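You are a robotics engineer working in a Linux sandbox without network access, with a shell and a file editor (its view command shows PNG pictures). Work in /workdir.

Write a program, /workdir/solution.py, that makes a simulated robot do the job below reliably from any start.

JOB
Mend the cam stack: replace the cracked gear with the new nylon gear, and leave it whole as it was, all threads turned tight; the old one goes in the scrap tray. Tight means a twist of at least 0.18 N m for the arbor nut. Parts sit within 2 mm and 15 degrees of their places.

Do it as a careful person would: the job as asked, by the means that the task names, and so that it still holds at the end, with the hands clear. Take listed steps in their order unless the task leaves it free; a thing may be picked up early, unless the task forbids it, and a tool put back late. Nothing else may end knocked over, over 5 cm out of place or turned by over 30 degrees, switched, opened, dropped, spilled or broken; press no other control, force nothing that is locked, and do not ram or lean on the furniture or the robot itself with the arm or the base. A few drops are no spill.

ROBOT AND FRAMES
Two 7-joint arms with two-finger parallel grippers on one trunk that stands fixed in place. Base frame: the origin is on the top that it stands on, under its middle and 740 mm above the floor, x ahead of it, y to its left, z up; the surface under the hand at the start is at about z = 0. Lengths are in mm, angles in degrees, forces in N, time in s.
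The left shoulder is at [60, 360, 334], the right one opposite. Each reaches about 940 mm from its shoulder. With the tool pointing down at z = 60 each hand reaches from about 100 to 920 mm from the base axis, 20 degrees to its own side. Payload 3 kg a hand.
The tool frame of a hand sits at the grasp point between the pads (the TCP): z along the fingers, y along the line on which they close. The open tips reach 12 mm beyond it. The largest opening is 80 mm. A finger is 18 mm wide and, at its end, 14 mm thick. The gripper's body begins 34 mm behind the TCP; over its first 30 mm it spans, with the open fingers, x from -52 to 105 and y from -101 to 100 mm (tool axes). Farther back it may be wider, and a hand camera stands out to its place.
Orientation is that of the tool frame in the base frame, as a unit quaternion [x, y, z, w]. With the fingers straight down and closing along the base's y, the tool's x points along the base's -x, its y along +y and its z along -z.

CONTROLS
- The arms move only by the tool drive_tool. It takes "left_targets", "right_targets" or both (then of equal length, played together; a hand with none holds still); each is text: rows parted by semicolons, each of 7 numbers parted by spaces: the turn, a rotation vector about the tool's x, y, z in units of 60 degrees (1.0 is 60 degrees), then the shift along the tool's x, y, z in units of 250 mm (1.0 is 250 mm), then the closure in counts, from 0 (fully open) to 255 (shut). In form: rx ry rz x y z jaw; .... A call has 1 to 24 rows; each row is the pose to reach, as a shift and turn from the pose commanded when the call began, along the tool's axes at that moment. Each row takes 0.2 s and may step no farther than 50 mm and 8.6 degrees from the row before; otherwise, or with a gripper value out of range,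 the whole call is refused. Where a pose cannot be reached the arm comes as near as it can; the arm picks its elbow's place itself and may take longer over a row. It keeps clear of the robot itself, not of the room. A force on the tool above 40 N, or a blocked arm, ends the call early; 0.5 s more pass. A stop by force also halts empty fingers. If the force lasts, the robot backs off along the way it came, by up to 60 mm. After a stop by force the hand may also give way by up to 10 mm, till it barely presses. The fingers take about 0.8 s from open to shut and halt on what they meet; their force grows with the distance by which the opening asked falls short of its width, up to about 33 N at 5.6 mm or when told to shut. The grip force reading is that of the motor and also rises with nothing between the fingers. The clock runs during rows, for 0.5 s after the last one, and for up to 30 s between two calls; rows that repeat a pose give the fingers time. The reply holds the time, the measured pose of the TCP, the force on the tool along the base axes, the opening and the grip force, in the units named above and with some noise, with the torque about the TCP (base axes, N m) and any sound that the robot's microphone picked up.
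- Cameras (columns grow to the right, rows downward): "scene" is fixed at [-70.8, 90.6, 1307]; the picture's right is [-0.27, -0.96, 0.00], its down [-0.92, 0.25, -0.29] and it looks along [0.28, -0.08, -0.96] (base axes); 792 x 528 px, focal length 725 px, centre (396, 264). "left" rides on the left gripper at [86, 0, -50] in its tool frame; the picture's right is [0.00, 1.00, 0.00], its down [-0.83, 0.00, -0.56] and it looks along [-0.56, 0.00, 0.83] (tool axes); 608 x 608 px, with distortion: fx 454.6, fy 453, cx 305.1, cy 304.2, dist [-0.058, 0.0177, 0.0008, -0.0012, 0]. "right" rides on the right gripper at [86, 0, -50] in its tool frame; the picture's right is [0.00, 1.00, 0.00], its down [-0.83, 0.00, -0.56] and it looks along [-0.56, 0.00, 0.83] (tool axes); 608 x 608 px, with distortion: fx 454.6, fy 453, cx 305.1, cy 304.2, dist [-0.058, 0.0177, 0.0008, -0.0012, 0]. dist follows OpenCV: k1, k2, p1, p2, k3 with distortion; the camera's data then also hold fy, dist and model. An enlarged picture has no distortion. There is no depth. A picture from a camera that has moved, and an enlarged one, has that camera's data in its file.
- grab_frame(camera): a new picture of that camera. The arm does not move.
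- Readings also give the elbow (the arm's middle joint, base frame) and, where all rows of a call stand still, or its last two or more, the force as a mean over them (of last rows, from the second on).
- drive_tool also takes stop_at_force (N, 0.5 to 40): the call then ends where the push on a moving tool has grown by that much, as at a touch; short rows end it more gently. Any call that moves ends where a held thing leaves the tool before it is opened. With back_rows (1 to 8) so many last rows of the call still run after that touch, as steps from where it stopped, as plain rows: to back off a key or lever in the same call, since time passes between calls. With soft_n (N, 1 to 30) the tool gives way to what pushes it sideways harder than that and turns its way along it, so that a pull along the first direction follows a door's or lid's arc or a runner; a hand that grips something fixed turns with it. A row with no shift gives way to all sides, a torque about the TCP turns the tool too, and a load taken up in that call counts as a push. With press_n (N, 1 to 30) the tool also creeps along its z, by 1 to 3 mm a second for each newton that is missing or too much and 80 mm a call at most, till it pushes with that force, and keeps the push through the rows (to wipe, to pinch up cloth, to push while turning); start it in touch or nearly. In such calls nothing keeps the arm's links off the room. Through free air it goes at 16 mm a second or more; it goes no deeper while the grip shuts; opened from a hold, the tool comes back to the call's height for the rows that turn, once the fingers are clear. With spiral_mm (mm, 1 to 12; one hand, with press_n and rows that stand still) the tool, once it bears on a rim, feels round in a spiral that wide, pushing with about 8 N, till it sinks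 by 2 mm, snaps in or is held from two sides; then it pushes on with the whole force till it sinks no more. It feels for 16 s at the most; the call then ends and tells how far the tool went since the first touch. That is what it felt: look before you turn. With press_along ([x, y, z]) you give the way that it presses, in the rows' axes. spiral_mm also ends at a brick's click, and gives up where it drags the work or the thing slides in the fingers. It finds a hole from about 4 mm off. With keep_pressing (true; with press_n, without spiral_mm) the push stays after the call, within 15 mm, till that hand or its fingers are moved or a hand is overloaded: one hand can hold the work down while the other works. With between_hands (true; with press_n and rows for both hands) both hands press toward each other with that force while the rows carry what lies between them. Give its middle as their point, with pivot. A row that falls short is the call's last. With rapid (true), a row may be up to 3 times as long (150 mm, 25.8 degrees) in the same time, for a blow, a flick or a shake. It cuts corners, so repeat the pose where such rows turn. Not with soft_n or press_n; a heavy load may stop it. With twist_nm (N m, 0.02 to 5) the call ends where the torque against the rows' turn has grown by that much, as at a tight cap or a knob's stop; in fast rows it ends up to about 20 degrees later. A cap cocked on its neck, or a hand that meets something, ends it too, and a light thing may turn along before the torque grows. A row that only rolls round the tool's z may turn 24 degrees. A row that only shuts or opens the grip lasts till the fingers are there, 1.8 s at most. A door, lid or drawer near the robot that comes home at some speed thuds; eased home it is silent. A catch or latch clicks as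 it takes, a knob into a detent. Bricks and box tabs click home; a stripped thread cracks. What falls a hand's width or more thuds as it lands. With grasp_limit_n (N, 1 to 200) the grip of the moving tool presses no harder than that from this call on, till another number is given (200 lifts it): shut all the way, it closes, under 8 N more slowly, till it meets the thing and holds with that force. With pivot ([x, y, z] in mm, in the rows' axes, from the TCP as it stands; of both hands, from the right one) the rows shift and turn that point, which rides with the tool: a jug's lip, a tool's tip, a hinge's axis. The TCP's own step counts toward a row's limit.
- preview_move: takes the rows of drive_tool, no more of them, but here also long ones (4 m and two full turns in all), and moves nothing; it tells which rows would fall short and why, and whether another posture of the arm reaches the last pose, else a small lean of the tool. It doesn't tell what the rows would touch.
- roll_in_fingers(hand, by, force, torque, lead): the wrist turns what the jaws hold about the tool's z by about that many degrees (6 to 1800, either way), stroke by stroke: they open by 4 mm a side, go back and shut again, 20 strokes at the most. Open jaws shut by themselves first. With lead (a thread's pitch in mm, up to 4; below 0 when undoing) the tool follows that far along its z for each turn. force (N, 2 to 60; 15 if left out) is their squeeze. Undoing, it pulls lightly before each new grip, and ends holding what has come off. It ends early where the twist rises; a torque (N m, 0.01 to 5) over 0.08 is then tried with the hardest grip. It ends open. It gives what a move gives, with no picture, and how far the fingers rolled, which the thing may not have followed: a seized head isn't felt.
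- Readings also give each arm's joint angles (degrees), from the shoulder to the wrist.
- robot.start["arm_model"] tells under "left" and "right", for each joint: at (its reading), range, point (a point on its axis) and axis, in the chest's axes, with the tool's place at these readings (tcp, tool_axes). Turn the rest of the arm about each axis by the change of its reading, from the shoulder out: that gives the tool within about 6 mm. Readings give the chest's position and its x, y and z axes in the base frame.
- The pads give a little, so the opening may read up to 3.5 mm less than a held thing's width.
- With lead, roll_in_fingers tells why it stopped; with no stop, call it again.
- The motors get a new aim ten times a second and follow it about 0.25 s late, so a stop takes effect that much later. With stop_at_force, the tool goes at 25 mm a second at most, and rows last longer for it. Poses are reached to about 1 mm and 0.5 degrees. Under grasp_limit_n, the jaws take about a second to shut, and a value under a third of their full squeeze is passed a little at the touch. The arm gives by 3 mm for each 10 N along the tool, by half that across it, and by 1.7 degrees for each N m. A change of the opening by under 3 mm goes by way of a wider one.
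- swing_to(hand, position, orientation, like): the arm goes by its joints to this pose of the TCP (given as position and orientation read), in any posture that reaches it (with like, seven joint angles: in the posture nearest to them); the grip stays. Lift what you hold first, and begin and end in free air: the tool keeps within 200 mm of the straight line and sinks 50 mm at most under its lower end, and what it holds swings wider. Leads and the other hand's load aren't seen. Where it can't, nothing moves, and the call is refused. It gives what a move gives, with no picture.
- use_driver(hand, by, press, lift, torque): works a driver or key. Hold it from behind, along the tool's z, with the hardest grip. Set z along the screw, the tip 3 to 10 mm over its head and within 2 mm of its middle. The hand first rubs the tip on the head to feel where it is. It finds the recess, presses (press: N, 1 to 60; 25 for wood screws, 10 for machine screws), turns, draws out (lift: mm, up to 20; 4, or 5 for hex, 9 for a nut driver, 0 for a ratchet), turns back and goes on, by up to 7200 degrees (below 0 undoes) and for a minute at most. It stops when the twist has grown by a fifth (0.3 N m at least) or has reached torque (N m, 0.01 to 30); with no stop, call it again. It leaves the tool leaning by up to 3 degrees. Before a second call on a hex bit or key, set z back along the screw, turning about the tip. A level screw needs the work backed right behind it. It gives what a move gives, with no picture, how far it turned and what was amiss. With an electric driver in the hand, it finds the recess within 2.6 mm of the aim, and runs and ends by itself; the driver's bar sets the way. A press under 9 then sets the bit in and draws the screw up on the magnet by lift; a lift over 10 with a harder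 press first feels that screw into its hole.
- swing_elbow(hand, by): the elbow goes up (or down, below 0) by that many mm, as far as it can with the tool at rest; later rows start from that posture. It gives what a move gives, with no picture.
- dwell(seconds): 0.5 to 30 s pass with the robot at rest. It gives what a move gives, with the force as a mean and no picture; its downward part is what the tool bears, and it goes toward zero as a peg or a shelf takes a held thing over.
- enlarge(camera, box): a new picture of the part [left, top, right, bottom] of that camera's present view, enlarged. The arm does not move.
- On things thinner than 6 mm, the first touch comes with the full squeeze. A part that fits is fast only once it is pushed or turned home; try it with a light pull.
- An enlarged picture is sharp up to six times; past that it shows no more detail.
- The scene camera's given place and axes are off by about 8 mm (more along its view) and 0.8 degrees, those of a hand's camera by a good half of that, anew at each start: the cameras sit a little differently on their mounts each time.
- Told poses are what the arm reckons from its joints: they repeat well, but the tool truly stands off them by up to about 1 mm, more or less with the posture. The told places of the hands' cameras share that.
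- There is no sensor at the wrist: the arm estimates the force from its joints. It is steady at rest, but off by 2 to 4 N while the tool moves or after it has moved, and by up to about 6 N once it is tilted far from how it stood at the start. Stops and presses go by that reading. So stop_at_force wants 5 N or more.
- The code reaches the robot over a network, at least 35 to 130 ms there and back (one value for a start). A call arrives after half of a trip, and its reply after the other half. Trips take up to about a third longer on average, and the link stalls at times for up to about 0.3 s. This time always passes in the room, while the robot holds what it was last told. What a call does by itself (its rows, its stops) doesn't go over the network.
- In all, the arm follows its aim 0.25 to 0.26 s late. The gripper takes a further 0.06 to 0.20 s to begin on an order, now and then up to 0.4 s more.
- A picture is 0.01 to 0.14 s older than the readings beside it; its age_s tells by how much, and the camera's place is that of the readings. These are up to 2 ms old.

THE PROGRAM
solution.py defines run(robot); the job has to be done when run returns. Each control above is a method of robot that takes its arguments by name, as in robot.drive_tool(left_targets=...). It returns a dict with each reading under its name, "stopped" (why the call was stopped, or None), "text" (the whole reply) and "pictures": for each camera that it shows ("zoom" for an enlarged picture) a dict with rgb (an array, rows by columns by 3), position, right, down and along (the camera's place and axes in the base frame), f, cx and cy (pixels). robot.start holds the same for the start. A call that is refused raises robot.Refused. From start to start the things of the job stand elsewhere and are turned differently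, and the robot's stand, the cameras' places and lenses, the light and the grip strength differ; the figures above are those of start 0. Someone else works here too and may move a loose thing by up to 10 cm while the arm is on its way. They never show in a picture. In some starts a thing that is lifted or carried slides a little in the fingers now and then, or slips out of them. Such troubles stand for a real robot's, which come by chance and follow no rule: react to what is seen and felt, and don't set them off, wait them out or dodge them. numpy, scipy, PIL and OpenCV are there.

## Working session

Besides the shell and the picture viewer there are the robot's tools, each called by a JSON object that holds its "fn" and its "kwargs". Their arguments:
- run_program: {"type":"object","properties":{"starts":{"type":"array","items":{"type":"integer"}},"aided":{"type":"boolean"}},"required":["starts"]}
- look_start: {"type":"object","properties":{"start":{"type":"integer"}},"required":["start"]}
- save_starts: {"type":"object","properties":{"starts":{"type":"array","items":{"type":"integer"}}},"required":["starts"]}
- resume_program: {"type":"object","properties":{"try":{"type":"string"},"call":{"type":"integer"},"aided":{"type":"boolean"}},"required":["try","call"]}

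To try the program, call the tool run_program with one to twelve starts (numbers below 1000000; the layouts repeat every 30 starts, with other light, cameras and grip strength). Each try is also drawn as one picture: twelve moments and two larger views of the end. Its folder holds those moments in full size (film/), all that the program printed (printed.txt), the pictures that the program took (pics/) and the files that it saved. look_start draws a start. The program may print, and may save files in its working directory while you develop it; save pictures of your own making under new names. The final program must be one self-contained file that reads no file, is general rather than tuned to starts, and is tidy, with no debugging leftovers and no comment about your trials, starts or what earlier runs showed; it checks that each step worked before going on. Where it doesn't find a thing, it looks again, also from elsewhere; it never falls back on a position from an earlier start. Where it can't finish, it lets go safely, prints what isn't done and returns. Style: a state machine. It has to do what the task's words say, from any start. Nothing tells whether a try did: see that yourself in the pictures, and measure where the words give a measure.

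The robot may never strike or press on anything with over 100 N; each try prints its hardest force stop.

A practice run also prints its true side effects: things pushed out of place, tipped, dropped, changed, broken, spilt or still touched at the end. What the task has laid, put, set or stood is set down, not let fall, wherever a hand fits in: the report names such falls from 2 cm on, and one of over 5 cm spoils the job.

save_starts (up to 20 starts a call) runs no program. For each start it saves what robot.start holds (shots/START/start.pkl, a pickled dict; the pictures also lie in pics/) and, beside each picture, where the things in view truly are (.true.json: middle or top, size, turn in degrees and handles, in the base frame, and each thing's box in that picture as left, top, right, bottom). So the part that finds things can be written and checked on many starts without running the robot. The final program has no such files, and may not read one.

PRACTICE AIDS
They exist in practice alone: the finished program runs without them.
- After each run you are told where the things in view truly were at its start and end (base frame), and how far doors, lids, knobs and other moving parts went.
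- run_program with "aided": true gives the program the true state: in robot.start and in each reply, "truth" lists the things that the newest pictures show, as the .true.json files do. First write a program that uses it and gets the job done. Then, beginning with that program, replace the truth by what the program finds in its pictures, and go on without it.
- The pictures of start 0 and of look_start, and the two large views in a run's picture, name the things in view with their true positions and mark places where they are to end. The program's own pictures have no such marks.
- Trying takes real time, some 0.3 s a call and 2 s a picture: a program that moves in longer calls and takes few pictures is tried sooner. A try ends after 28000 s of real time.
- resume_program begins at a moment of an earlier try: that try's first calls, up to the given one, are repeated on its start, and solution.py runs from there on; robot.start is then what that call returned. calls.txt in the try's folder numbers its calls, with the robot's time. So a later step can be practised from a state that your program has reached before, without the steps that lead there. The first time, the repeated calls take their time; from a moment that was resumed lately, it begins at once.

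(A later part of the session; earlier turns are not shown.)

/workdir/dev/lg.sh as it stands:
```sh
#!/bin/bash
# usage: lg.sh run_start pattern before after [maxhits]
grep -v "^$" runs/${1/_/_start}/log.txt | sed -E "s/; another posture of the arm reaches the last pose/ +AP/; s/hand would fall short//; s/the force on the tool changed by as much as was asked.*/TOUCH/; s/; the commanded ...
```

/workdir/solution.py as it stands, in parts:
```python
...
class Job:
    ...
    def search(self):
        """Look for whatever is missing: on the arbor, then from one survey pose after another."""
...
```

{"fn": "run_program", "kwargs": {"starts": [15,16,17,18,19,20,21,22,23,24], "aided": false}}

```text
start 15: the program ran to its end; ended at 1097 s after 441 calls; force stops 0; side effects: none; picture: runs/031_start15/film.png
truly, at the start (base frame, mm): nylon gear middle [164.0, 29.0, 20.0], turned 12.0 degrees; pattern cam middle [270.0, 170.0, 56.0], turned -90.0 degrees; pattern cam middle [270.0, 170.0, 67.0], turned -90.0 degrees; pattern cam middle [270.0, 170.0, 78.0], turned -90.0 degrees; pattern cam middle [270.0, 170.0, 89.0], turned -90.0 degrees; arbor nut middle [270.0, 170.0, 102.0], turned -90.0 degrees; cracked gear middle [270.0, 170.0, 42.0], turned -90.0 degrees; cams scrap top [345.0, -5.0, 15.0], turned -90.0 degrees; cam stack leaflet middle [557.0, 175.0, 133.0], turned -90.0 degrees; scrap tray middle [345.0, -5.0, 20.0], turned -90.0 degrees
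truly, at the end (base frame, mm): nylon gear middle [269.0, 169.0, 42.0], turned -90.0 degrees; pattern cam middle [268.0, 169.0, 56.0], turned -90.0 degrees; pattern cam middle [268.0, 169.0, 67.0], turned -91.0 degrees; pattern cam middle [268.0, 169.0, 78.0], turned -91.0 degrees; pattern cam middle [268.0, 169.0, 89.0], turned -91.0 degrees; arbor nut middle [269.0, 169.0, 102.0], turned 121.0 degrees; cracked gear middle [345.0, -5.0, 24.0], turned -90.0 degrees; cams scrap top [345.0, -5.0, 15.0], turned -90.0 degrees
Done: the stack stands on the nylon gear, its nut is tight, and the cracked gear is in the tray.

start 16: the program ran to its end; ended at 1076 s after 448 calls; force stops 0; side effects: none; picture: runs/031_start16/film.png
truly, at the start (base frame, mm): nylon gear middle [245.0, -53.0, 20.0], turned -86.0 degrees; pattern cam middle [320.0, 120.0, 56.0], turned -90.0 degrees; pattern cam middle [320.0, 120.0, 67.0], turned -90.0 degrees; pattern cam middle [320.0, 120.0, 78.0], turned -90.0 degrees; pattern cam middle [320.0, 120.0, 89.0], turned -90.0 degrees; arbor nut middle [320.0, 120.0, 102.0], turned -90.0 degrees; cracked gear middle [320.0, 120.0, 42.0], turned -90.0 degrees; cams scrap top [360.0, -46.0, 15.0], turned -34.0 degrees; cam stack leaflet middle [615.0, 120.0, 133.0], turned -90.0 degrees; scrap tray middle [360.0, -46.0, 20.0], turned -34.0 degrees; cam stack job board middle [345.0, 120.0, 6.0], turned -90.0 degrees; cam arbor holder middle [320.0, 120.0, 59.0], turned -90.0 degrees
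truly, at the end (base frame, mm): nylon gear middle [320.0, 120.0, 42.0], turned -91.0 degrees; pattern cam middle [320.0, 120.0, 56.0], turned -91.0 degrees; pattern cam middle [319.0, 120.0, 67.0], turned -91.0 degrees; pattern cam middle [319.0, 120.0, 78.0], turned -91.0 degrees; pattern cam middle [319.0, 120.0, 89.0], turned -91.0 degrees; arbor nut middle [319.0, 120.0, 102.0], turned -144.0 degrees; cracked gear middle [357.0, -46.0, 24.0], turned -90.0 degrees; cams scrap top [360.0, -46.0, 15.0], turned -34.0 degrees
Setback: the black cam is not where it was
Done: the stack stands on the nylon gear, its nut is tight, and the cracked gear is in the tray.

start 17: the program ran to its end; ended at 1051 s after 452 calls; force stops 0; side effects: none; picture: runs/031_start17/film.png
truly, at the start (base frame, mm): nylon gear middle [234.0, -84.0, 20.0], turned -64.0 degrees; pattern cam middle [320.0, 70.0, 56.0], turned -90.0 degrees; pattern cam middle [320.0, 70.0, 67.0], turned -90.0 degrees; pattern cam middle [320.0, 70.0, 78.0], turned -90.0 degrees; pattern cam middle [320.0, 70.0, 89.0], turned -90.0 degrees; arbor nut middle [320.0, 70.0, 102.0], turned -90.0 degrees; cracked gear middle [320.0, 70.0, 42.0], turned -90.0 degrees; cams scrap top [395.0, -105.0, 15.0], turned -90.0 degrees; cam stack leaflet middle [617.0, 91.0, 133.0], turned -89.0 degrees; scrap tray middle [395.0, -105.0, 20.0], turned -90.0 degrees
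truly, at the end (base frame, mm): nylon gear middle [319.0, 70.0, 42.0], turned -91.0 degrees; pattern cam middle [319.0, 70.0, 56.0], turned -91.0 degrees; pattern cam middle [319.0, 70.0, 67.0], turned -91.0 degrees; pattern cam middle [319.0, 70.0, 78.0], turned -91.0 degrees; pattern cam middle [320.0, 70.0, 89.0], turned -91.0 degrees; arbor nut middle [319.0, 70.0, 102.0], turned -158.0 degrees; cracked gear middle [395.0, -105.0, 24.0], turned -90.0 degrees; cams scrap top [395.0, -105.0, 15.0], turned -90.0 degrees
Setback: the blue cam is not where it was
Done: the stack stands on the nylon gear, its nut is tight, and the cracked gear is in the tray.

start 18: the program ran to its end; ended at 1058 s after 450 calls; force stops 0; side effects: none; picture: runs/031_start18/film.png
truly, at the start (base frame, mm): nylon gear middle [226.0, -88.0, 20.0], turned 60.0 degrees; pattern cam middle [270.0, 120.0, 56.0], turned -90.0 degrees; pattern cam middle [270.0, 120.0, 67.0], turned -90.0 degrees; pattern cam middle [270.0, 120.0, 78.0], turned -90.0 degrees; pattern cam middle [270.0, 120.0, 89.0], turned -90.0 degrees; arbor nut middle [270.0, 120.0, 102.0], turned -90.0 degrees; cracked gear middle [270.0, 120.0, 42.0], turned -90.0 degrees; cams scrap top [345.0, -55.0, 15.0], turned -90.0 degrees; cam stack leaflet middle [567.0, 132.0, 133.0], turned -91.0 degrees; scrap tray middle [345.0, -55.0, 20.0], turned -90.0 degrees
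truly, at the end (base frame, mm): nylon gear middle [269.0, 120.0, 42.0], turned -85.0 degrees; pattern cam middle [269.0, 119.0, 56.0], turned -91.0 degrees; pattern cam middle [269.0, 120.0, 67.0], turned -90.0 degrees; pattern cam middle [269.0, 119.0, 78.0], turned -90.0 degrees; pattern cam middle [269.0, 119.0, 89.0], turned -91.0 degrees; arbor nut middle [270.0, 119.0, 102.0], turned 83.0 degrees; cracked gear middle [345.0, -55.0, 24.0], turned -90.0 degrees; cams scrap top [345.0, -55.0, 15.0], turned -90.0 degrees
Done: the stack stands on the nylon gear, its nut is tight, and the cracked gear is in the tray.

start 19: the program ran to its end; ended at 1045 s after 423 calls; force stops 0; side effects: none; picture: runs/031_start19/film.png
truly, at the start (base frame, mm): nylon gear middle [223.0, 8.0, 20.0], turned -174.0 degrees; pattern cam middle [320.0, 170.0, 56.0], turned -90.0 degrees; pattern cam middle [320.0, 170.0, 67.0], turned -90.0 degrees; pattern cam middle [320.0, 170.0, 78.0], turned -90.0 degrees; pattern cam middle [320.0, 170.0, 89.0], turned -90.0 degrees; arbor nut middle [320.0, 170.0, 102.0], turned -90.0 degrees; cracked gear middle [320.0, 170.0, 42.0], turned -90.0 degrees; cams scrap top [376.0, 15.0, 15.0], turned 71.0 degrees; cam stack leaflet middle [615.0, 105.0, 133.0], turned -92.0 degrees; scrap tray middle [376.0, 15.0, 20.0], turned 71.0 degrees; cam stack job board middle [345.0, 170.0, 6.0], turned -90.0 degrees; cam arbor holder middle [320.0, 170.0, 59.0], turned -90.0 degrees
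truly, at the end (base frame, mm): nylon gear middle [320.0, 170.0, 42.0], turned -90.0 degrees; pattern cam middle [320.0, 170.0, 56.0], turned -91.0 degrees; pattern cam middle [320.0, 170.0, 67.0], turned -91.0 degrees; pattern cam middle [320.0, 170.0, 78.0], turned -91.0 degrees; pattern cam middle [320.0, 170.0, 89.0], turned -91.0 degrees; arbor nut middle [320.0, 170.0, 102.0], turned -145.0 degrees; cracked gear middle [374.0, 15.0, 24.0], turned -90.0 degrees; cams scrap top [376.0, 15.0, 15.0], turned 71.0 degrees
Done: the stack stands on the nylon gear, its nut is tight, and the cracked gear is in the tray.

start 20: the program ran to its end; ended at 991 s after 423 calls; force stops 0; side effects: none; picture: runs/031_start20/film.png
truly, at the start (base frame, mm): nylon gear middle [200.0, 36.0, 20.0], turned 29.0 degrees; pattern cam middle [320.0, 70.0, 56.0], turned -90.0 degrees; pattern cam middle [320.0, 70.0, 67.0], turned -90.0 degrees; pattern cam middle [320.0, 70.0, 78.0], turned -90.0 degrees; pattern cam middle [320.0, 70.0, 89.0], turned -90.0 degrees; arbor nut middle [320.0, 70.0, 102.0], turned -90.0 degrees; cracked gear middle [320.0, 70.0, 42.0], turned -90.0 degrees; cams scrap top [395.0, -105.0, 15.0], turned -90.0 degrees; cam stack leaflet middle [618.0, 101.0, 133.0], turned -91.0 degrees; scrap tray middle [395.0, -105.0, 20.0], turned -90.0 degrees; cam stack job board middle [345.0, 70.0, 6.0], turned -90.0 degrees; cam arbor holder middle [320.0, 70.0, 59.0], turned -90.0 degrees
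truly, at the end (base frame, mm): nylon gear middle [319.0, 70.0, 42.0], turned -90.0 degrees; pattern cam middle [320.0, 70.0, 56.0], turned -90.0 degrees; pattern cam middle [320.0, 69.0, 67.0], turned -90.0 degrees; pattern cam middle [319.0, 70.0, 78.0], turned -90.0 degrees; pattern cam middle [319.0, 70.0, 89.0], turned -91.0 degrees; arbor nut middle [319.0, 70.0, 102.0], turned -158.0 degrees; cracked gear middle [395.0, -104.0, 24.0], turned -90.0 degrees; cams scrap top [395.0, -105.0, 15.0], turned -90.0 degrees
Setback: the red cam slipped out of the fingers
Done: the stack stands on the nylon gear, its nut is tight, and the cracked gear is in the tray.

start 21: the program ran to its end; ended at 1104 s after 467 calls; force stops 0; side effects: none; picture: runs/031_start21/film.png
truly, at the start (base frame, mm): nylon gear middle [211.0, -128.0, 20.0], turned -38.0 degrees; pattern cam middle [270.0, 120.0, 56.0], turned -90.0 degrees; pattern cam middle [270.0, 120.0, 67.0], turned -90.0 degrees; pattern cam middle [270.0, 120.0, 78.0], turned -90.0 degrees; pattern cam middle [270.0, 120.0, 89.0], turned -90.0 degrees; arbor nut middle [270.0, 120.0, 102.0], turned -90.0 degrees; cracked gear middle [270.0, 120.0, 42.0], turned -90.0 degrees; cams scrap top [345.0, -55.0, 15.0], turned -90.0 degrees; cam stack leaflet middle [565.0, 120.0, 133.0], turned -90.0 degrees; scrap tray middle [345.0, -55.0, 20.0], turned -90.0 degrees; cam stack job board middle [295.0, 120.0, 6.0], turned -90.0 degrees; cam arbor holder middle [270.0, 120.0, 59.0], turned -90.0 degrees
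truly, at the end (base frame, mm): nylon gear middle [270.0, 120.0, 42.0], turned -90.0 degrees; pattern cam middle [270.0, 120.0, 56.0], turned -90.0 degrees; pattern cam middle [269.0, 120.0, 67.0], turned -91.0 degrees; pattern cam middle [270.0, 120.0, 78.0], turned -91.0 degrees; pattern cam middle [269.0, 120.0, 89.0], turned -91.0 degrees; arbor nut middle [270.0, 120.0, 102.0], turned 25.0 degrees; cracked gear middle [345.0, -55.0, 24.0], turned -81.0 degrees; cams scrap top [345.0, -55.0, 15.0], turned -90.0 degrees
Done: the stack stands on the nylon gear, its nut is tight, and the cracked gear is in the tray.

start 22: the program ran to its end; ended at 993 s after 415 calls; force stops 0; side effects: none; picture: runs/031_start22/film.png
truly, at the start (base frame, mm): nylon gear middle [210.0, -73.0, 20.0], turned 62.0 degrees; pattern cam middle [320.0, 70.0, 56.0], turned -90.0 degrees; pattern cam middle [320.0, 70.0, 67.0], turned -90.0 degrees; pattern cam middle [320.0, 70.0, 78.0], turned -90.0 degrees; pattern cam middle [320.0, 70.0, 89.0], turned -90.0 degrees; arbor nut middle [320.0, 70.0, 102.0], turned -90.0 degrees; cracked gear middle [320.0, 70.0, 42.0], turned -90.0 degrees; cams scrap top [395.0, -105.0, 15.0], turned -90.0 degrees; scrap tray middle [395.0, -105.0, 20.0], turned -90.0 degrees; cam stack leaflet middle [620.0, 59.0, 133.0], turned -89.0 degrees; cam arbor holder middle [320.0, 70.0, 59.0], turned -90.0 degrees; cam stack job board middle [345.0, 70.0, 6.0], turned -90.0 degrees
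truly, at the end (base frame, mm): nylon gear middle [319.0, 70.0, 42.0], turned -90.0 degrees; pattern cam middle [319.0, 70.0, 56.0], turned -92.0 degrees; pattern cam middle [319.0, 70.0, 67.0], turned -91.0 degrees; pattern cam middle [319.0, 70.0, 78.0], turned -91.0 degrees; pattern cam middle [319.0, 70.0, 89.0], turned -91.0 degrees; arbor nut middle [319.0, 70.0, 102.0], turned -162.0 degrees; cracked gear middle [394.0, -106.0, 24.0], turned -75.0 degrees; cams scrap top [395.0, -105.0, 15.0], turned -90.0 degrees
Done: the stack stands on the nylon gear, its nut is tight, and the cracked gear is in the tray.

start 23: the program ran to its end; ended at 963 s after 410 calls; force stops 0; side effects: none; picture: runs/031_start23/film.png
truly, at the start (base frame, mm): nylon gear middle [222.0, -65.0, 20.0], turned 177.0 degrees; pattern cam middle [320.0, 70.0, 56.0], turned -90.0 degrees; pattern cam middle [320.0, 70.0, 67.0], turned -90.0 degrees; pattern cam middle [320.0, 70.0, 78.0], turned -90.0 degrees; pattern cam middle [320.0, 70.0, 89.0], turned -90.0 degrees; arbor nut middle [320.0, 70.0, 102.0], turned -90.0 degrees; cracked gear middle [320.0, 70.0, 42.0], turned -90.0 degrees; cams scrap top [395.0, -105.0, 15.0], turned -90.0 degrees; cam stack leaflet middle [613.0, 51.0, 133.0], turned -90.0 degrees; cam stack job board middle [345.0, 70.0, 6.0], turned -90.0 degrees; cam arbor holder middle [320.0, 70.0, 59.0], turned -90.0 degrees; scrap tray middle [395.0, -105.0, 20.0], turned -90.0 degrees
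truly, at the end (base frame, mm): nylon gear middle [319.0, 69.0, 42.0], turned -90.0 degrees; pattern cam middle [320.0, 70.0, 56.0], turned -90.0 degrees; pattern cam middle [319.0, 69.0, 67.0], turned -90.0 degrees; pattern cam middle [319.0, 69.0, 78.0], turned -90.0 degrees; pattern cam middle [319.0, 69.0, 89.0], turned -91.0 degrees; arbor nut middle [319.0, 70.0, 102.0], turned -168.0 degrees; cracked gear middle [396.0, -105.0, 24.0], turned -90.0 degrees; cams scrap top [395.0, -105.0, 15.0], turned -90.0 degrees
Done: the stack stands on the nylon gear, its nut is tight, and the cracked gear is in the tray.

start 24: the program ran to its end; ended at 1128 s after 471 calls; force stops 0; side effects: none; picture: runs/031_start24/film.png
truly, at the start (base frame, mm): nylon gear middle [202.0, -82.0, 20.0], turned -153.0 degrees; pattern cam middle [270.0, 120.0, 56.0], turned -90.0 degrees; pattern cam middle [270.0, 120.0, 67.0], turned -90.0 degrees; pattern cam middle [270.0, 120.0, 78.0], turned -90.0 degrees; pattern cam middle [270.0, 120.0, 89.0], turned -90.0 degrees; arbor nut middle [270.0, 120.0, 102.0], turned -90.0 degrees; cracked gear middle [270.0, 120.0, 42.0], turned -90.0 degrees; cams scrap top [345.0, -55.0, 15.0], turned -90.0 degrees; cam stack leaflet middle [565.0, 120.0, 133.0], turned -90.0 degrees; scrap tray middle [345.0, -55.0, 20.0], turned -90.0 degrees; cam arbor holder middle [270.0, 120.0, 59.0], turned -90.0 degrees; cam stack job board middle [295.0, 120.0, 6.0], turned -90.0 degrees
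truly, at the end (base frame, mm): nylon gear middle [270.0, 119.0, 42.0], turned -90.0 degrees; pattern cam middle [269.0, 119.0, 56.0], turned -90.0 degrees; pattern cam middle [269.0, 119.0, 67.0], turned -90.0 degrees; pattern cam middle [269.0, 119.0, 78.0], turned -90.0 degrees; pattern cam middle [269.0, 119.0, 89.0], turned -90.0 degrees; arbor nut middle [270.0, 119.0, 102.0], turned -16.0 degrees; cracked gear middle [345.0, -55.0, 24.0], turned -89.0 degrees; cams scrap top [345.0, -55.0, 15.0], turned -90.0 degrees
Done: the stack stands on the nylon gear, its nut is tight, and the cracked gear is in the tray.
```

```bash
cd /workdir; cp solution.py dev/solution_v031.py; cat > dev/drift.py <<'E'
import re,glob,sys,numpy as np
np.set_printoptions(precision=1,suppress=True,linewidth=200,floatmode='fixed',sign=' ')
D=[]
for f in sorted(sum([glob.glob('/workdir/runs/%s*/log.txt'%a) for a in sys.argv[1:]],[])):
    st='';P=[];k=None
    for l in open(f):
        if l.startswith('=='):
            st=l.split()[1]
            if st=='scrap' and k is None: k=len(P)-1
        m=re.search(r'fit_level arbor holder \S+ \((\S+) (\S+)',l)
        if m and st in('appraise','inspect'): P.append([float(m[1]),float(m[2])])
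    P=np.array(P); t=np.round(P[0]/10)*10
    d=np.r_[P[0]-t,P[1]-P[0],P[k]-P[1],P[-2]-P[k],P[-1]-P[-2],P[-1]-P[0]]; D.append(d); print(f[14:26],d.reshape(-1,2).round(1).tolist())
print('first-true, unscrew, down, up, screw, total'); print(np.mean(D,0).round(2).reshape(-1,2).tolist()); print(np.std(D,0).round(2).reshape(-1,2).tolist())
E
python3 dev/drift.py 029 030; dev/lg.sh 030_72 '== screw_down' 1 42 | cut -c1-150
```

```text
029_start31/ [[0.1, -0.2], [-0.2, 0.0], [-0.1, 0.0], [-0.2, -0.2], [0.3, -0.2], [-0.2, -0.4]]
029_start60/ [[-0.8, 0.1], [-0.3, -0.5], [0.2, 0.1], [-0.3, 0.0], [0.0, -0.1], [-0.4, -0.5]]
029_start62/ [[0.0, 0.0], [-0.2, 0.4], [-0.1, -0.5], [0.1, 0.0], [-0.4, 0.1], [-0.6, 0.0]]
029_start63/ [[-0.6, 0.5], [-0.2, -0.3], [0.3, -0.1], [-0.7, -0.1], [-0.1, -0.1], [-0.7, -0.6]]
029_start64/ [[-1.0, -0.7], [-0.4, -0.3], [0.0, 0.0], [-0.2, 0.2], [-0.1, -0.4], [-0.7, -0.5]]
029_start65/ [[-0.5, -0.8], [-0.3, -0.2], [-0.3, -0.1], [0.1, -0.5], [-0.3, -0.2], [-0.8, -1.0]]
029_start70/ [[-0.4, 1.0], [-0.2, -0.2], [0.0, 0.1], [0.0, 0.4], [-0.2, -0.4], [-0.4, -0.1]]
029_start71/ [[-0.5, -0.6], [-0.7, -0.1], [1.0, -0.8], [-0.6, -0.1], [-0.3, 0.0], [-0.6, -1.0]]
029_start73/ [[-0.3, -0.5], [-0.1, 0.0], [1.3, -1.9], [-0.3, 0.1], [-0.2, -0.3], [0.7, -2.1]]
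029_start74/ [[-1.0, 0.0], [-0.6, 0.0], [0.0, 0.0], [-0.4, -0.3], [-0.6, -0.3], [-1.6, -0.6]]
030_start60/ [[-0.8, 0.0], [-0.1, -0.3], [-0.1, 0.2], [-0.4, -0.4], [-0.2, -0.3], [-0.8, -0.8]]
030_start61/ [[-0.3, -0.2], [-0.3, 0.0], [0.2, -0.2], [-0.2, -0.1], [0.3, -0.1], [0.0, -0.4]]
030_start66/ [[-0.5, -0.3], [-0.3, -0.1], [0.2, -0.1], [-0.4, 0.0], [0.0, -0.1], [-0.5, -0.3]]
030_start67/ [[0.7, -0.5], [-0.3, 0.1], [0.2, -0.2], [-0.1, -0.3], [0.2, 0.0], [0.0, -0.4]]
030_start68/ [[-0.3, -0.1], [-0.7, -0.1], [0.2, 0.0], [0.0, 0.0], [-0.1, -0.4], [-0.6, -0.5]]
030_start69/ [[-0.7, -0.2], [0.0, -0.2], [0.0, 0.4], [-0.4, -0.3], [-0.3, -0.2], [-0.7, -0.3]]
030_start72/ [[1.6, -1.6], [-0.2, -0.4], [0.0, 0.2], [0.0, -0.3], [0.8, 0.1], [0.6, -0.4]]
030_start73/ [[-0.1, -0.5], [-0.5, -0.3], [0.0, 0.0], [-0.2, -0.1], [-0.2, -0.3], [-0.9, -0.7]]
first-true, unscrew, down, up, screw, total
[[-0.3, -0.26], [-0.31, -0.14], [0.17, -0.16], [-0.23, -0.11], [-0.08, -0.18], [-0.46, -0.59]]
[[0.61, 0.53], [0.19, 0.2], [0.38, 0.49], [0.22, 0.22], [0.31, 0.16], [0.52, 0.45]]
 v79 on_arbor arbor nut 0.74 rise 10.81 (-0.7 0.5 94.8 y-0.0 t0.0)
== screw_down None t 793.5
 drive r t798.0  [271.9 67.2 137.6] h-65.0 s0.1 F [-0.2 0.9 -0.1] w 14.0 q [64 8 0 142 0 30 -51]  
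 drive r t799.0  [271.9 67.2 137.6] h-64.9 s0.1 F [-0.2 0.8 0.3] w 14.0 q [64 8 0 142 0 30 -51]  
 drive r t802.1 S8 [271.3 67.9 129.2] h-64.9 s0.1 F [-2.2 0.2 0.0] w 14.0 q [64 9 0 142 0 29 -51] stopped in row 13 (right hand): TOUCH
 drive r t803.1  [271.2 67.4 134.2] h-64.9 s0.1 F [-1.5 -1.4 0.2] w 14.0 q [64 8 0 142 0 30 -51]  
 drive r t804.5  [271.2 67.4 134.1] h-64.9 s0.1 F [-1.5 -1.5 0.6] w 43.2 q [64 8 0 142 0 30 -51]  
 drive r t805.4  [272.0 68.2 138.4] h-64.9 s0.1 F [-1.9 0.3 0.0] w 43.2 q [64 8 0 142 0 30 -51]  
 drive r t807.0 S8 [271.6 67.8 122.0] h-64.9 s0.3 F [-0.9 -1.2 0.3] w 43.2 q [64 10 0 142 0 28 -51]  
 drive r t808.0 S8 [271.6 67.7 119.1] h-64.9 s0.3 F [-1.1 -0.7 0.8] w 43.2 q [64 11 0 142 0 28 -51]  
 nut rise 7.7
 roll_ r t860.8 {'by': 810 'forc': 30 'lead': 1.25 'torq': 0.24} [270.0 68.5 115.0] h-155.6 s0.3 F [-0.4 -1.5 0.7] w 42.1 q [51 12 12 142 -6 26 44]  [
 drive r t862.3  [270.0 68.5 115.0] h-155.6 s0.3 F [-0.3 -2.0 0.3] w 43.2 q [51 12 12 142 -6 26 44]  
 drive r t863.3  [270.2 68.5 141.3] h-155.6 s0.3 F [-2.8 -2.2 -1.1] w 43.2 q [50 8 13 142 -4 30 42]  
 drive r t867.8  [270.8 68.0 136.9] h-64.8 s0.1 F [-3.8 -1.2 0.4] w 14.0 q [40 9 23 142 -7 30 -46]  
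 drive r t868.8  [270.8 68.0 137.0] h-64.8 s0.1 F [-3.5 -1.2 0.5] w 14.0 q [40 9 23 142 -7 30 -46]  
 drive r t872.5 S8 [271.2 67.9 126.5] h-64.8 s0.2 F [-1.8 0.1 0.6] w 14.0 q [40 10 22 142 -8 29 -46] stopped in row 16 (right hand): TOUCH
 drive r t873.4  [271.2 67.6 131.4] h-64.8 s0.1 F [-1.3 -0.7 -0.4] w 14.0 q [40 10 23 142 -8 29 -46]  
 drive r t874.8  [271.4 67.6 131.4] h-64.8 s0.4 F [-2.5 -2.2 -0.7] w 43.2 q [40 10 23 142 -7 29 -47]  
 drive r t875.8  [271.2 67.8 135.3] h-64.8 s0.4 F [-1.1 0.6 -1.5] w 43.2 q [40 9 23 142 -6 30 -47]  
 drive r t877.4 S8 [270.7 68.3 119.6] h-65.2 s0.4 F [-0.7 -1.2 -0.9] w 43.2 q [40 12 22 142 -9 28 -45]  
 drive r t878.3 S8 [271.1 68.2 116.3] h-65.2 s0.4 F [-1.2 -0.1 0.5] w 43.2 q [40 12 22 142 -9 27 -45]  
 nut rise 5.0
 roll_ r t931.2 {'by': 810 'forc': 30 'lead': 1.25 'torq': 0.24} [270.0 68.5 112.1] h-155.5 s0.3 F [-1.1 -1.5 0.9] w 42.1 q [45 12 18 142 -9 27 46]  [
 drive r t932.7  [270.0 68.5 112.0] h-155.5 s0.3 F [-0.8 -1.8 1.1] w 43.2 q [45 12 18 142 -9 27 46]  
 drive r t933.6  [270.1 68.3 138.2] h-155.5 s0.3 F [-2.0 -0.9 0.9] w 43.2 q [44 8 19 142 -6 31 44]  
 drive r t938.2  [271.4 67.9 137.7] h-65.1 s0.3 F [-1.9 -0.3 -0.6] w 14.0 q [33 9 29 142 -9 30 -45]  
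 drive r t939.1  [271.4 67.9 137.8] h-65.2 s0.3 F [-1.4 -0.1 -0.2] w 14.0 q [33 9 29 142 -9 30 -45]  
 drive r t943.5 S8 [271.3 68.4 123.5] h-65.2 s0.2 F [-1.3 -2.7 0.6] w 14.0 q [34 12 28 142 -11 28 -43] stopped in row 19 (right hand): TOUCH
 drive r t944.5  [271.3 67.8 129.1] h-64.6 s0.2 F [0.5 -0.6 -1.9] w 14.0 q [34 11 29 142 -10 29 -44]  
 drive r t945.9  [271.3 67.7 129.0] h-64.7 s0.1 F [-0.1 -0.4 -1.6] w 43.2 q [34 11 29 142 -10 29 -44]  
 drive r t946.9  [271.4 67.4 132.1] h-65.3 s0.1 F [-0.1 -1.2 -0.7] w 43.2 q [34 10 29 142 -10 30 -44]  
 drive r t948.4 S8 [271.3 67.6 116.3] h-65.1 s0.1 F [-2.1 -2.5 -0.6] w 43.2 q [34 13 28 142 -12 28 -42]  
 drive r t949.4 S8 [271.5 67.7 113.9] h-65.1 s0.3 F [-2.2 -1.0 -1.0] w 43.2 q [34 13 28 142 -13 27 -42]  
 nut rise 2.0
 roll_ r t1000.0 {'by': 810 'forc': 30 'lead': 1.25 'torq': 0.24} [270.2 68.7 110.4] h-70.3 s0.3 F [-2.9 -0.6 0.3] w 42.1 q [30 14 32 142 -17 27 -34] 
 drive r t1001.5  [270.2 68.7 110.4] h-70.3 s0.3 F [-2.8 -0.8 0.1] w 42.9 q [30 14 32 142 -17 27 -34]  
 drive r t1002.4  [270.2 68.6 136.3] h-70.3 s0.3 F [-2.3 -0.7 -0.6] w 42.9 q [28 10 34 142 -12 30 -37]  
== tighten None t 1002.4
 drive r t1004.4  [271.0 67.9 137.1] h-65.3 s0.2 F [-1.5 0.5 -0.2] w 14.0 q [27 10 35 142 -11 31 -43]  
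 drive r t1005.3  [271.1 67.9 137.1] h-65.3 s0.2 F [-1.4 0.6 -0.1] w 14.0 q [27 10 35 142 -11 31 -43]  
 drive r t1009.8 S8 [271.6 68.2 121.6] h-65.3 s0.2 F [-0.6 -0.9 1.4] w 14.0 q [28 13 34 141 -15 29 -40] stopped in row 19 (right hand): TOUCH
 drive r t1010.8  [271.1 67.3 126.5] h-64.8 s0.3 F [-1.3 -1.4 -1.2] w 14.0 q [28 12 34 142 -14 29 -41]  
 drive r t1012.1  [271.2 67.3 126.5] h-64.8 s0.3 F [-1.5 -1.4 -1.2] w 42.9 q [28 12 34 142 -14 29 -41]  
```

```bash
cd /workdir && md5sum solution.py dev/solution_v031.py && wc -l solution.py src/*.py && cat dev/build.sh
```

```text
81387eb27a90d0f73b771dde43b1a012  solution.py
81387eb27a90d0f73b771dde43b1a012  dev/solution_v031.py
  1755 solution.py
   110 src/1_geometry.py
   159 src/2_models.py
   336 src/3_vision.py
   226 src/4_arm.py
   233 src/5_bench.py
   691 src/6_job.py
  3510 total
#!/bin/bash
cd /workdir; cat src/[1-9]*.py > solution.py
[ "$1" != final ] && cat dev/debug.py >> solution.py
[ -n "$2" ] && cat $2 >> solution.py
python3 -m py_compile solution.py && wc -l solution.py
```

```bash
cd /workdir && cat src/6_job.py | head -420
```

```text
# ------------------------------------------------------------------------------- the job

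SLANT = 40.0
HOVER = 55.0
STANDOFF = 130.0
SEATED = 3.5
SQUARE = 9.0
NUT_LIFT = 3.5
ROLL = 810
TWIST = 45
RETRY_SPINS = (0, 7, -7)
MOST_SETBACKS = 12
MOST_STEPS = 300
# Survey poses for the right arm (x, y, z, heading, slant); the left arm's are mirrored.
STATIONS = [(370, -170, 340, -20, 14), (340, 20, 340, 20, 20), (340, 200, 340, 55, 20)]
FURTHER_STATIONS = [(250, 230, 330, 30, 30), (240, 0, 330, 0, 34), (380, -60, 330, -70, 10),
                    (380, -330, 360, -40, 20)]
MEETING = (420, -10, 300, 90, 90)


class State(enum.Enum):
    """Each value names the method of Job that does the step and returns the next state."""
    START = "start"
    CHOOSE = "choose"
    CLEAR_AWAY = "clear_away"
    PROCEED = "proceed"
    SEARCH = "search"
    APPRAISE = "appraise"
    UNSCREW = "unscrew"
    LIFT_OFF = "lift_off"
    PARK = "park"
    SCRAP = "scrap"
    FETCH = "fetch"
    TURN_OVER = "turn_over"
    MOUNT = "mount"
    SCREW_DOWN = "screw_down"
    TIGHTEN = "tighten"
    INSPECT = "inspect"
    RECOVER = "recover"
    GIVE_UP = "give_up"
    UNLOAD = "unload"
    RETIRE = "retire"
    REPORT = "report"
    END = None


def headings_round(first, step=15):
    return sorted(np.arange(first - 180, first + 180, step), key=lambda heading: abs(heading - first))


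class Job:
    """The state machine's steps."""

    def __init__(self, robot):
        self.robot = robot
        self.arms = [Arm(robot, "right"), Arm(robot, "left")]
        self.bench = Bench(self.arms)
        self.pilot = Pilot(self.bench)
        self.cam_order = list(self.bench.cams)
        self.placed = 0  # how many parts, from the bottom up, are known to be as wanted
        self.top = np.eye(4)  # pose of the uppermost part relative to its seat
        self.misfits = 0
        self.awkward_spots = []
        self.foiled_grips = []

    @property
    def wanted(self):
        return [self.bench.new_gear, *self.cam_order, self.bench.nut]

    # -- moving and looking

    def use(self, arm):
        """Work with this arm from now on; its camera is calibrated the first time."""
        self.arm = arm
        if not arm.pad_view:
            calibrate_on_pads(arm.picture())

    def go(self, choices, opening, but=(), arms=None):
        """Go to one of the choices: with the loaded arm, else with the first of the arms that can."""
        arrived = self.pilot.go([self.arm] if self.arm.load else arms or self.arms, choices, opening, but)
        if not arrived:
            return None
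        self.use(arrived[0])
        return arrived[1]

    def look(self, point=None, radius=0):
        """A picture with the fingers and their load left out."""
        view = self.arm.picture(point, radius)
        view.hide_fingers()
        if self.arm.load:
            view.hide(carry(view.tool @ self.arm.hold, self.arm.load.surface * [1.05, 1.05, 1]))
        return view

    def sight_level(self, thing):
        """Measure the holder or the tray again; returns the view."""
        view = self.look(thing.middle(thing.pose), thing.radius + 4)
        unhidden = view.hidden.copy()
        if thing is self.bench.holder:
            self.bench.hide_stack(view, len(self.bench.stack))
        score, pose = fit_level(view, thing, thing.pose, 15, 10)
        view.hidden, view.fields = unhidden, {}
        thing.pose = levelled(pose) if score > SURE else None
        if thing.pose is None:
            raise Setback("the %s is not where it was" % thing.name)
        return view

    def identify(self, part, guess, reach):
        """Look for a loose part near the guess; None unless it fits there, and better than the others do."""
        bench, view = self.bench, self.look(part.middle(guess), part.radius + reach + 3)
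        score, pose = fit_part(view, part, guess, reach)
        rivals = [cam for cam in bench.cams if cam is not part and part in bench.cams and score < CERTAIN]
        if score < FOUND or any(fit_part(view, rival, pose, 4)[0] > score for rival in rivals):
            return None
        pose = self.settled(part, pose, view)
        middles = [other.middle(other.pose) for other in bench.loose() if other is not part]
        return pose if all(norm(middle - part.middle(pose)) > 9 for middle in middles) else None

    def sight_part(self, part):
        """Measure a loose part again."""
        part.pose = self.identify(part, part.pose, 12)
        if part.pose is None:
            raise Setback("the %s is not where it was" % part.name)

    def settled(self, part, pose, view):
        """The pose, made level if it is nearly so, and then set on the ground if it is about there."""
        face = part.lying(pose) @ shift(z=part.height)
        if tilt(face) > 5:
            return pose
        sight = place(face) - place(view.camera)
        above = self.bench.headroom(place(face)[None]) - part.height
        return shift(*-sight / sight[2] * above * (above < 2.5)) @ levelled(face) @ inv(face) @ pose

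    def sight_load(self):
        """Measure how the part sits between the fingers."""
        arm, part = self.arm, self.arm.load
        view = arm.picture(part.middle(arm.pose @ arm.hold), part.radius + 7)
        score, pose = fit_part(view, part, view.tool @ arm.hold, 10, either_face=False)
        if score < FOUND:
            return False
        arm.hold = inv(view.tool) @ pose
        if not part.period:
            arm.hold = arm.hold @ turn(z=heading_of(inv(arm.hold)))
        return True

    def over_stack(self):
        """Look at the holder from above, with the hand as it takes parts off the arbor."""
        above = self.bench.holder.pose @ shift(z=STUD_TOP + 34)
        if not self.go([[above @ grip_pose(heading, SLANT)] for heading in (0, 30, -30, 60, -60)], FULLY_OPEN):
            raise Stuck("no hand gets over the arbor")
        return self.sight_level(self.bench.holder)

    def over(self, thing):
        """Bring an empty hand's camera close above a thing; None if no hand gets there."""
        above = shift(*place(thing.pose)) @ shift(z=130)
        return self.go([[above @ grip_pose(heading, slant)]
                        for slant in (20, 0) for heading in headings_round(0, 30)], FULLY_OPEN)

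    def on_arbor(self, view, part, level):
        """Fit a part on the arbor; returns the agreement and how it is raised and spun from its seat."""
        seat = self.bench.seat(level)
        height = place(inv(self.bench.holder.pose) @ seat)[2]
        self.bench.hide_arbor(view, height + part.height)
        spins = [spin for spin in np.arange(-30, 31, 2.5) if 2 * abs(spin) <= part.period]
        guesses = [seat @ shift(z=rise) @ turn(z=spin)
                   for rise in np.arange(0, STUD_TOP - height + 2, 3.0) for spin in spins]
        score, pose = fit_pose(view, part.edges, view.match(part.edges, guesses, 2, 0.6)[0], (2, 2, 9, 0.5, 0.5, 9))
        rise = place(inv(seat) @ pose)[2]
        return score * (apart(seat, pose) < 6 and rise > -4), shift(z=rise) @ turn(z=yaw(inv(seat) @ pose))

    def sight_top(self):
        """Check which part is uppermost on the arbor and how it sits there; returns the view."""
        stack, view = self.bench.stack, self.over_stack()
        level = len(stack) - 1
        unsorted = stack[0] is self.bench.old_gear and stack[-1] in self.bench.cams
        score, self.top, part = best_of(
            (*self.on_arbor(view, part, level), part) for part in (stack[1:] if unsorted else stack[-1:]))
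        if score < SURE:
            self.placed = min(self.placed, level)
            raise Setback("the %s is not on the arbor" % stack.pop().name)
        if unsorted:
            stack.remove(part)
            stack.append(part)
            self.cam_order[:level] = stack[1:]
        return view

    def spot(self, plan, thing):
        """Try to find a thing in a survey view, checking each likely place in an enlargement."""
        bench = self.bench
        allowed = PLAN[..., 0] < place(bench.board[0])[0] + bench.board[1][0] + 25
        for other in bench.loose():
            allowed &= norm(PLAN - place(other.pose)[:2], axis=2) > 0.6 * other.radius
        places = plan.by_colour(thing, allowed)[:3]
        if isinstance(thing, Part):
            places[1:1] = plan.by_shape(thing, allowed)[:2]
        for x, y in places:
            guess = shift(x, y, BOARD_TOP)
            if isinstance(thing, Part):
                thing.pose = self.identify(thing, guess, 14)
            else:
                rough = fit_level(plan.view, thing, guess, 70, 180)[1]
                score, pose = fit_level(self.look(thing.middle(rough), thing.radius + 8), thing, rough, 8, 4)
                thing.pose = levelled(pose) if score > FOUND else None
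            if thing.pose is not None:
                return

    def spot_on_arbor(self, part):
        """Try to find a lost part on the arbor: slid back onto it, or perched on the stud."""
        bench, view = self.bench, self.over_stack()
        score, perched = fit_part(view, part, bench.holder.pose @ shift(z=SHOULDER + 5), 20)
        if self.on_arbor(view, part, len(bench.stack))[0] > SURE:
            bench.stack.append(part)
        elif score > CERTAIN and carry(inv(bench.holder.pose), part.middle(perched))[2] > SHOULDER + 2:
            part.pose = perched

    def survey(self, station):
        """Take a whole view from a survey pose; None if the arm cannot get there."""
        arm = self.arm if self.arm.load else self.arms[0]
        if not self.go([[self.pilot.station(arm, *station)]], FULLY_OPEN, arms=[arm]):
            return None
        view = self.look()
        if self.bench.holder.pose is not None:
            self.bench.hide_stack(view, len(self.bench.stack))
        return Plan(view)

    # -- handling

    def descend(self, part, grip, axis):
        """Bring the open fingers down round a part, along its axis."""
        arm = self.arm
        arm.move(shift(*axis * (part.height + 4)) @ grip)
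        if arm.feel(shift(*axis * 3) @ grip, 3.5, force=8) or arm.feel(grip, 1.5, force=8):
            if norm(place(arm.pose) - place(grip)) > 2.5:
                raise Setback("the fingers met something beside the %s" % part.name)

    def close_on(self, part, pose, grip):
        """Take a part that lies at the pose."""
        arm = self.arm
        self.descend(part, grip, part.lying(pose)[:3, 2])
        if not arm.squeeze(part):
            raise Setback("the fingers did not get hold of the %s" % part.name)
        arm.load, arm.hold, part.pose = part, inv(arm.pose) @ pose, None

    def lift(self, height):
        """Raise the load gently; False if it is caught."""
        clear = shift(z=height) @ self.arm.aim.pose
        return not all(self.arm.feel(clear, 5, force=9) for _ in range(2))

    def reach_for(self, part):
        """Go above a loose part, with a grip that suits mounting if it lies well; returns the grip or None."""
        lying = part.lying(part.pose)
        headings = headings_round(heading_of(inv(lying) @ self.arm.pose), 10)

        def choices(headings, slants, rise=0):
            grips = [lying @ shift(z=rise) @ grip_pose(heading, slant) for slant in slants for heading in headings]
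            return [[shift(*lying[:3, 2] * HOVER) @ grip, grip] for grip in grips
                    if all(norm(step_to(grip, foiled)) > 20 for foiled in self.foiled_grips)]

        poses = None
        if part is not self.bench.old_gear and tilt(part.pose) < 10:
            ready = choices([0] if part.period else headings, [SLANT])
            poses = self.go(ready, part.width + GAPE, [part], self.arms[:1])
            if not poses:
                self.awkward_spots.append(place(lying))
        for slants, rise, gape in [([0], 0, GAPE), ([0, 20, 45], 0, 7), ([0, 10, -12, 30, -22, 45], 3, 6)]:
            poses = poses or self.go(choices(headings, slants, rise), part.width + gape, [part])
        return poses and poses[1]

    def pick_up(self, part):
        """Reach for a loose part, look again, and take it unless it has moved; False if no hand gets at it."""
        before, grip = part.pose, self.reach_for(part)
        if grip is None:
            return False
        self.sight_part(part)
        if not part.period:
            part.pose = part.pose @ turn(z=yaw(inv(part.pose) @ before))
        if np.all(abs(step_to(before, part.pose)) < 6):
            self.foiled_grips.append(grip)
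            self.close_on(part, part.pose, part.pose @ inv(before) @ grip)
            if not self.lift(35):
                raise Setback("the %s is caught" % self.let_go().name)
            self.foiled_grips.clear()
            self.sight_load()
        return True

    def lower(self, goal, stride):
        """Lower the load toward a pose of its own; returns by how much it stays above it."""
        arm = self.arm
        for _ in range(2):
            arm.feel(goal @ inv(arm.hold), stride, force=7)
            short = place(inv(goal) @ arm.pose @ arm.hold)[2] * np.sign(goal[2, 2])
            if short < 3 or arm.read("force")[2] > 7:
                break
        return short

    def let_go(self):
        part, self.arm.load = self.arm.load, None
        self.arm.set_jaws(part.width + 8)
        return part

    def set_down(self, tool):
        """Set the load down where it would be with the tool at that pose."""
        arm = self.arm
        goal = tool @ arm.hold
        arm.move(shift(z=21) @ tool)
        if self.lower(shift(z=4) @ goal, 3) > 3 or self.lower(shift(z=-1) @ goal, 1) > 8:
            self.bench.bumps.append(carry(goal, arm.load.surface))
            raise Setback("something is in the way of the %s" % arm.load.name)
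        part = self.let_go()
        part.pose = goal
        arm.rise(HOVER)
        self.sight_part(part)

    def placings(self, spots):
        """Choices that set the load level on one of the spots, each a position and a heading."""
        arm = self.arm
        lying = arm.load.lying(arm.pose @ arm.hold)
        grip = inv(lying) @ arm.pose
        tips = min(0, carry(grip, corners(finger_boxes(arm.load.width)))[:, 2].min() - 0.3)
        tools = [shift(*spot) @ shift(z=-tips) @ turn(z=heading - heading_of(grip)) @ grip for spot, heading in spots]
        return [[shift(z=HOVER) @ tool, tool] for tool in tools]

    def handy_ways(self, part, spots):
        """Spots and facings from which the right hand can take a part ready for mounting.

        Easy ones away from the board's edge come first, and of these the ones that spoil the fewest others.
        """
        opening, points, ways = part.width + GAPE, self.bench.obstacles(), []
        spoilt, middles = np.zeros(len(spots)), np.reshape(spots, (-1, 3)) + [0, 0, part.height / 2]
        for (index, spot), facing in itertools.product(enumerate(spots), range(-180, 180, 15)):
            grip = shift(*spot) @ grip_pose(facing, SLANT)
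            ease = self.pilot.ease(self.arms[0], [grip, shift(z=HOVER) @ grip], opening, points)
            if ease > 0.2:
                ways.append((min(ease, 1.1 if self.bench.on_board(spot, 39) else 0.7), index, facing))
                spoilt += (ease > 0.6) * (gaps(grip, hand_boxes(opening), middles) < part.radius + 8)
        ways.sort(key=lambda way: (-way[0], spoilt[way[1]]))
        return [(spots[index], facing) for _, index, facing in ways]

    def mountable(self):
        """Whether the load sits in the fingers so that it can go onto the arbor."""
        off = step_to(grip_pose(0, SLANT), inv(self.arm.hold))
        return bool(np.all(abs(off) < [4, 3, 5, 4, 5, 10]))

    def take_nut(self):
        """Feel for the top of the nut on the arbor, then bring the open fingers round it.

        The fingertips stay well above the top cam, which they would drag round otherwise.
        Returns how far the nut stands above its seat.
        """
        bench, nut = self.bench, self.bench.nut
        seat = shift(*place(bench.seat(len(bench.stack) - 1)))
        tops = [seat @ shift(z=nut.height - TIP_GAP) @ grip_pose(heading, 0) for heading in headings_round(-65, 30)]
        poses = self.go([[shift(z=16) @ top, shift(z=-12) @ top, top] for top in tops], nut.radius, but=[bench.holder])
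        if not poses:
            raise Stuck("no hand gets at the nut")
        arm, top = self.arm, poses[-1]
        arm.set_jaws(nut.radius)
        arm.feel(shift(z=-5) @ top, 1, force=8)
        rise = place(arm.pose)[2] - place(top)[2]
        if rise < -SEATED:
            raise Setback("the fingers do not feel the nut")
        arm.move(shift(z=rise + 5) @ top)
        arm.set_jaws(nut.width + GAPE)
        self.descend(nut, shift(z=rise + TIP_GAP + NUT_LIFT - nut.height) @ top, seat[:3, 2])
        return rise

    def leave_nut(self):
        self.arm.set_jaws(self.bench.nut.width + GAPE)
        self.arm.rise(26)

    def slide_on(self, goal, stride, slack):
        """Lower the load along the arbor, feeling for the way if it catches; True if it got there."""
        arm = self.arm
        if self.lower(goal, stride) <= slack:
            return True
        arm.feel_round()
        held = arm.pose @ arm.hold
        arm.hold = inv(arm.pose) @ shift(*(place(goal) - place(held))[:2]) @ held
        return self.lower(goal, stride) <= slack

    # -- states

    def start(self):
        """Survey the bench and calibrate the working hand's camera on the holder."""
        bench, plans, views = self.bench, [], []
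        for arm in self.arms:
            arm.rise(max(0, 400 - place(arm.pose)[2]))
        for station in STATIONS:
            plan = self.survey(station)
            if plan:
                plans.append(plan)
                bench.set_board(plans)
                for thing in bench.missing():
                    self.spot(plan, thing)
                if bench.holder.pose is not None:
                    views.append(self.look(bench.holder.middle(bench.holder.pose), bench.holder.radius + 4))
        if not plans:
            raise Stuck("the arm reaches no survey pose")
        if len(views) > 1:
            for view in views:
                bench.hide_stack(view, len(bench.stack))
            bench.holder.pose = levelled(calibrate_on_thing(self.arm, views, bench.holder.edges, bench.holder.pose))
        return State.CHOOSE

    def choose(self):
        """Pick the next step from where the parts are."""
        bench, load, level = self.bench, self.arm.load, len(self.bench.stack)
        if bench.missing():
            return State.SEARCH
        if load is bench.old_gear:
            return State.SCRAP
        if load and tilt(self.arm.hold) < 90:
            return State.TURN_OVER
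        if load:
            due = level == self.placed and load is self.wanted[level]
            return State.MOUNT if due and self.mountable() else State.PARK
        return State.CLEAR_AWAY if bench.strays() else State.PROCEED

    def clear_away(self):
        """Pick up a part that has fallen onto the holder or into the tray, if a hand gets at it yet."""
```

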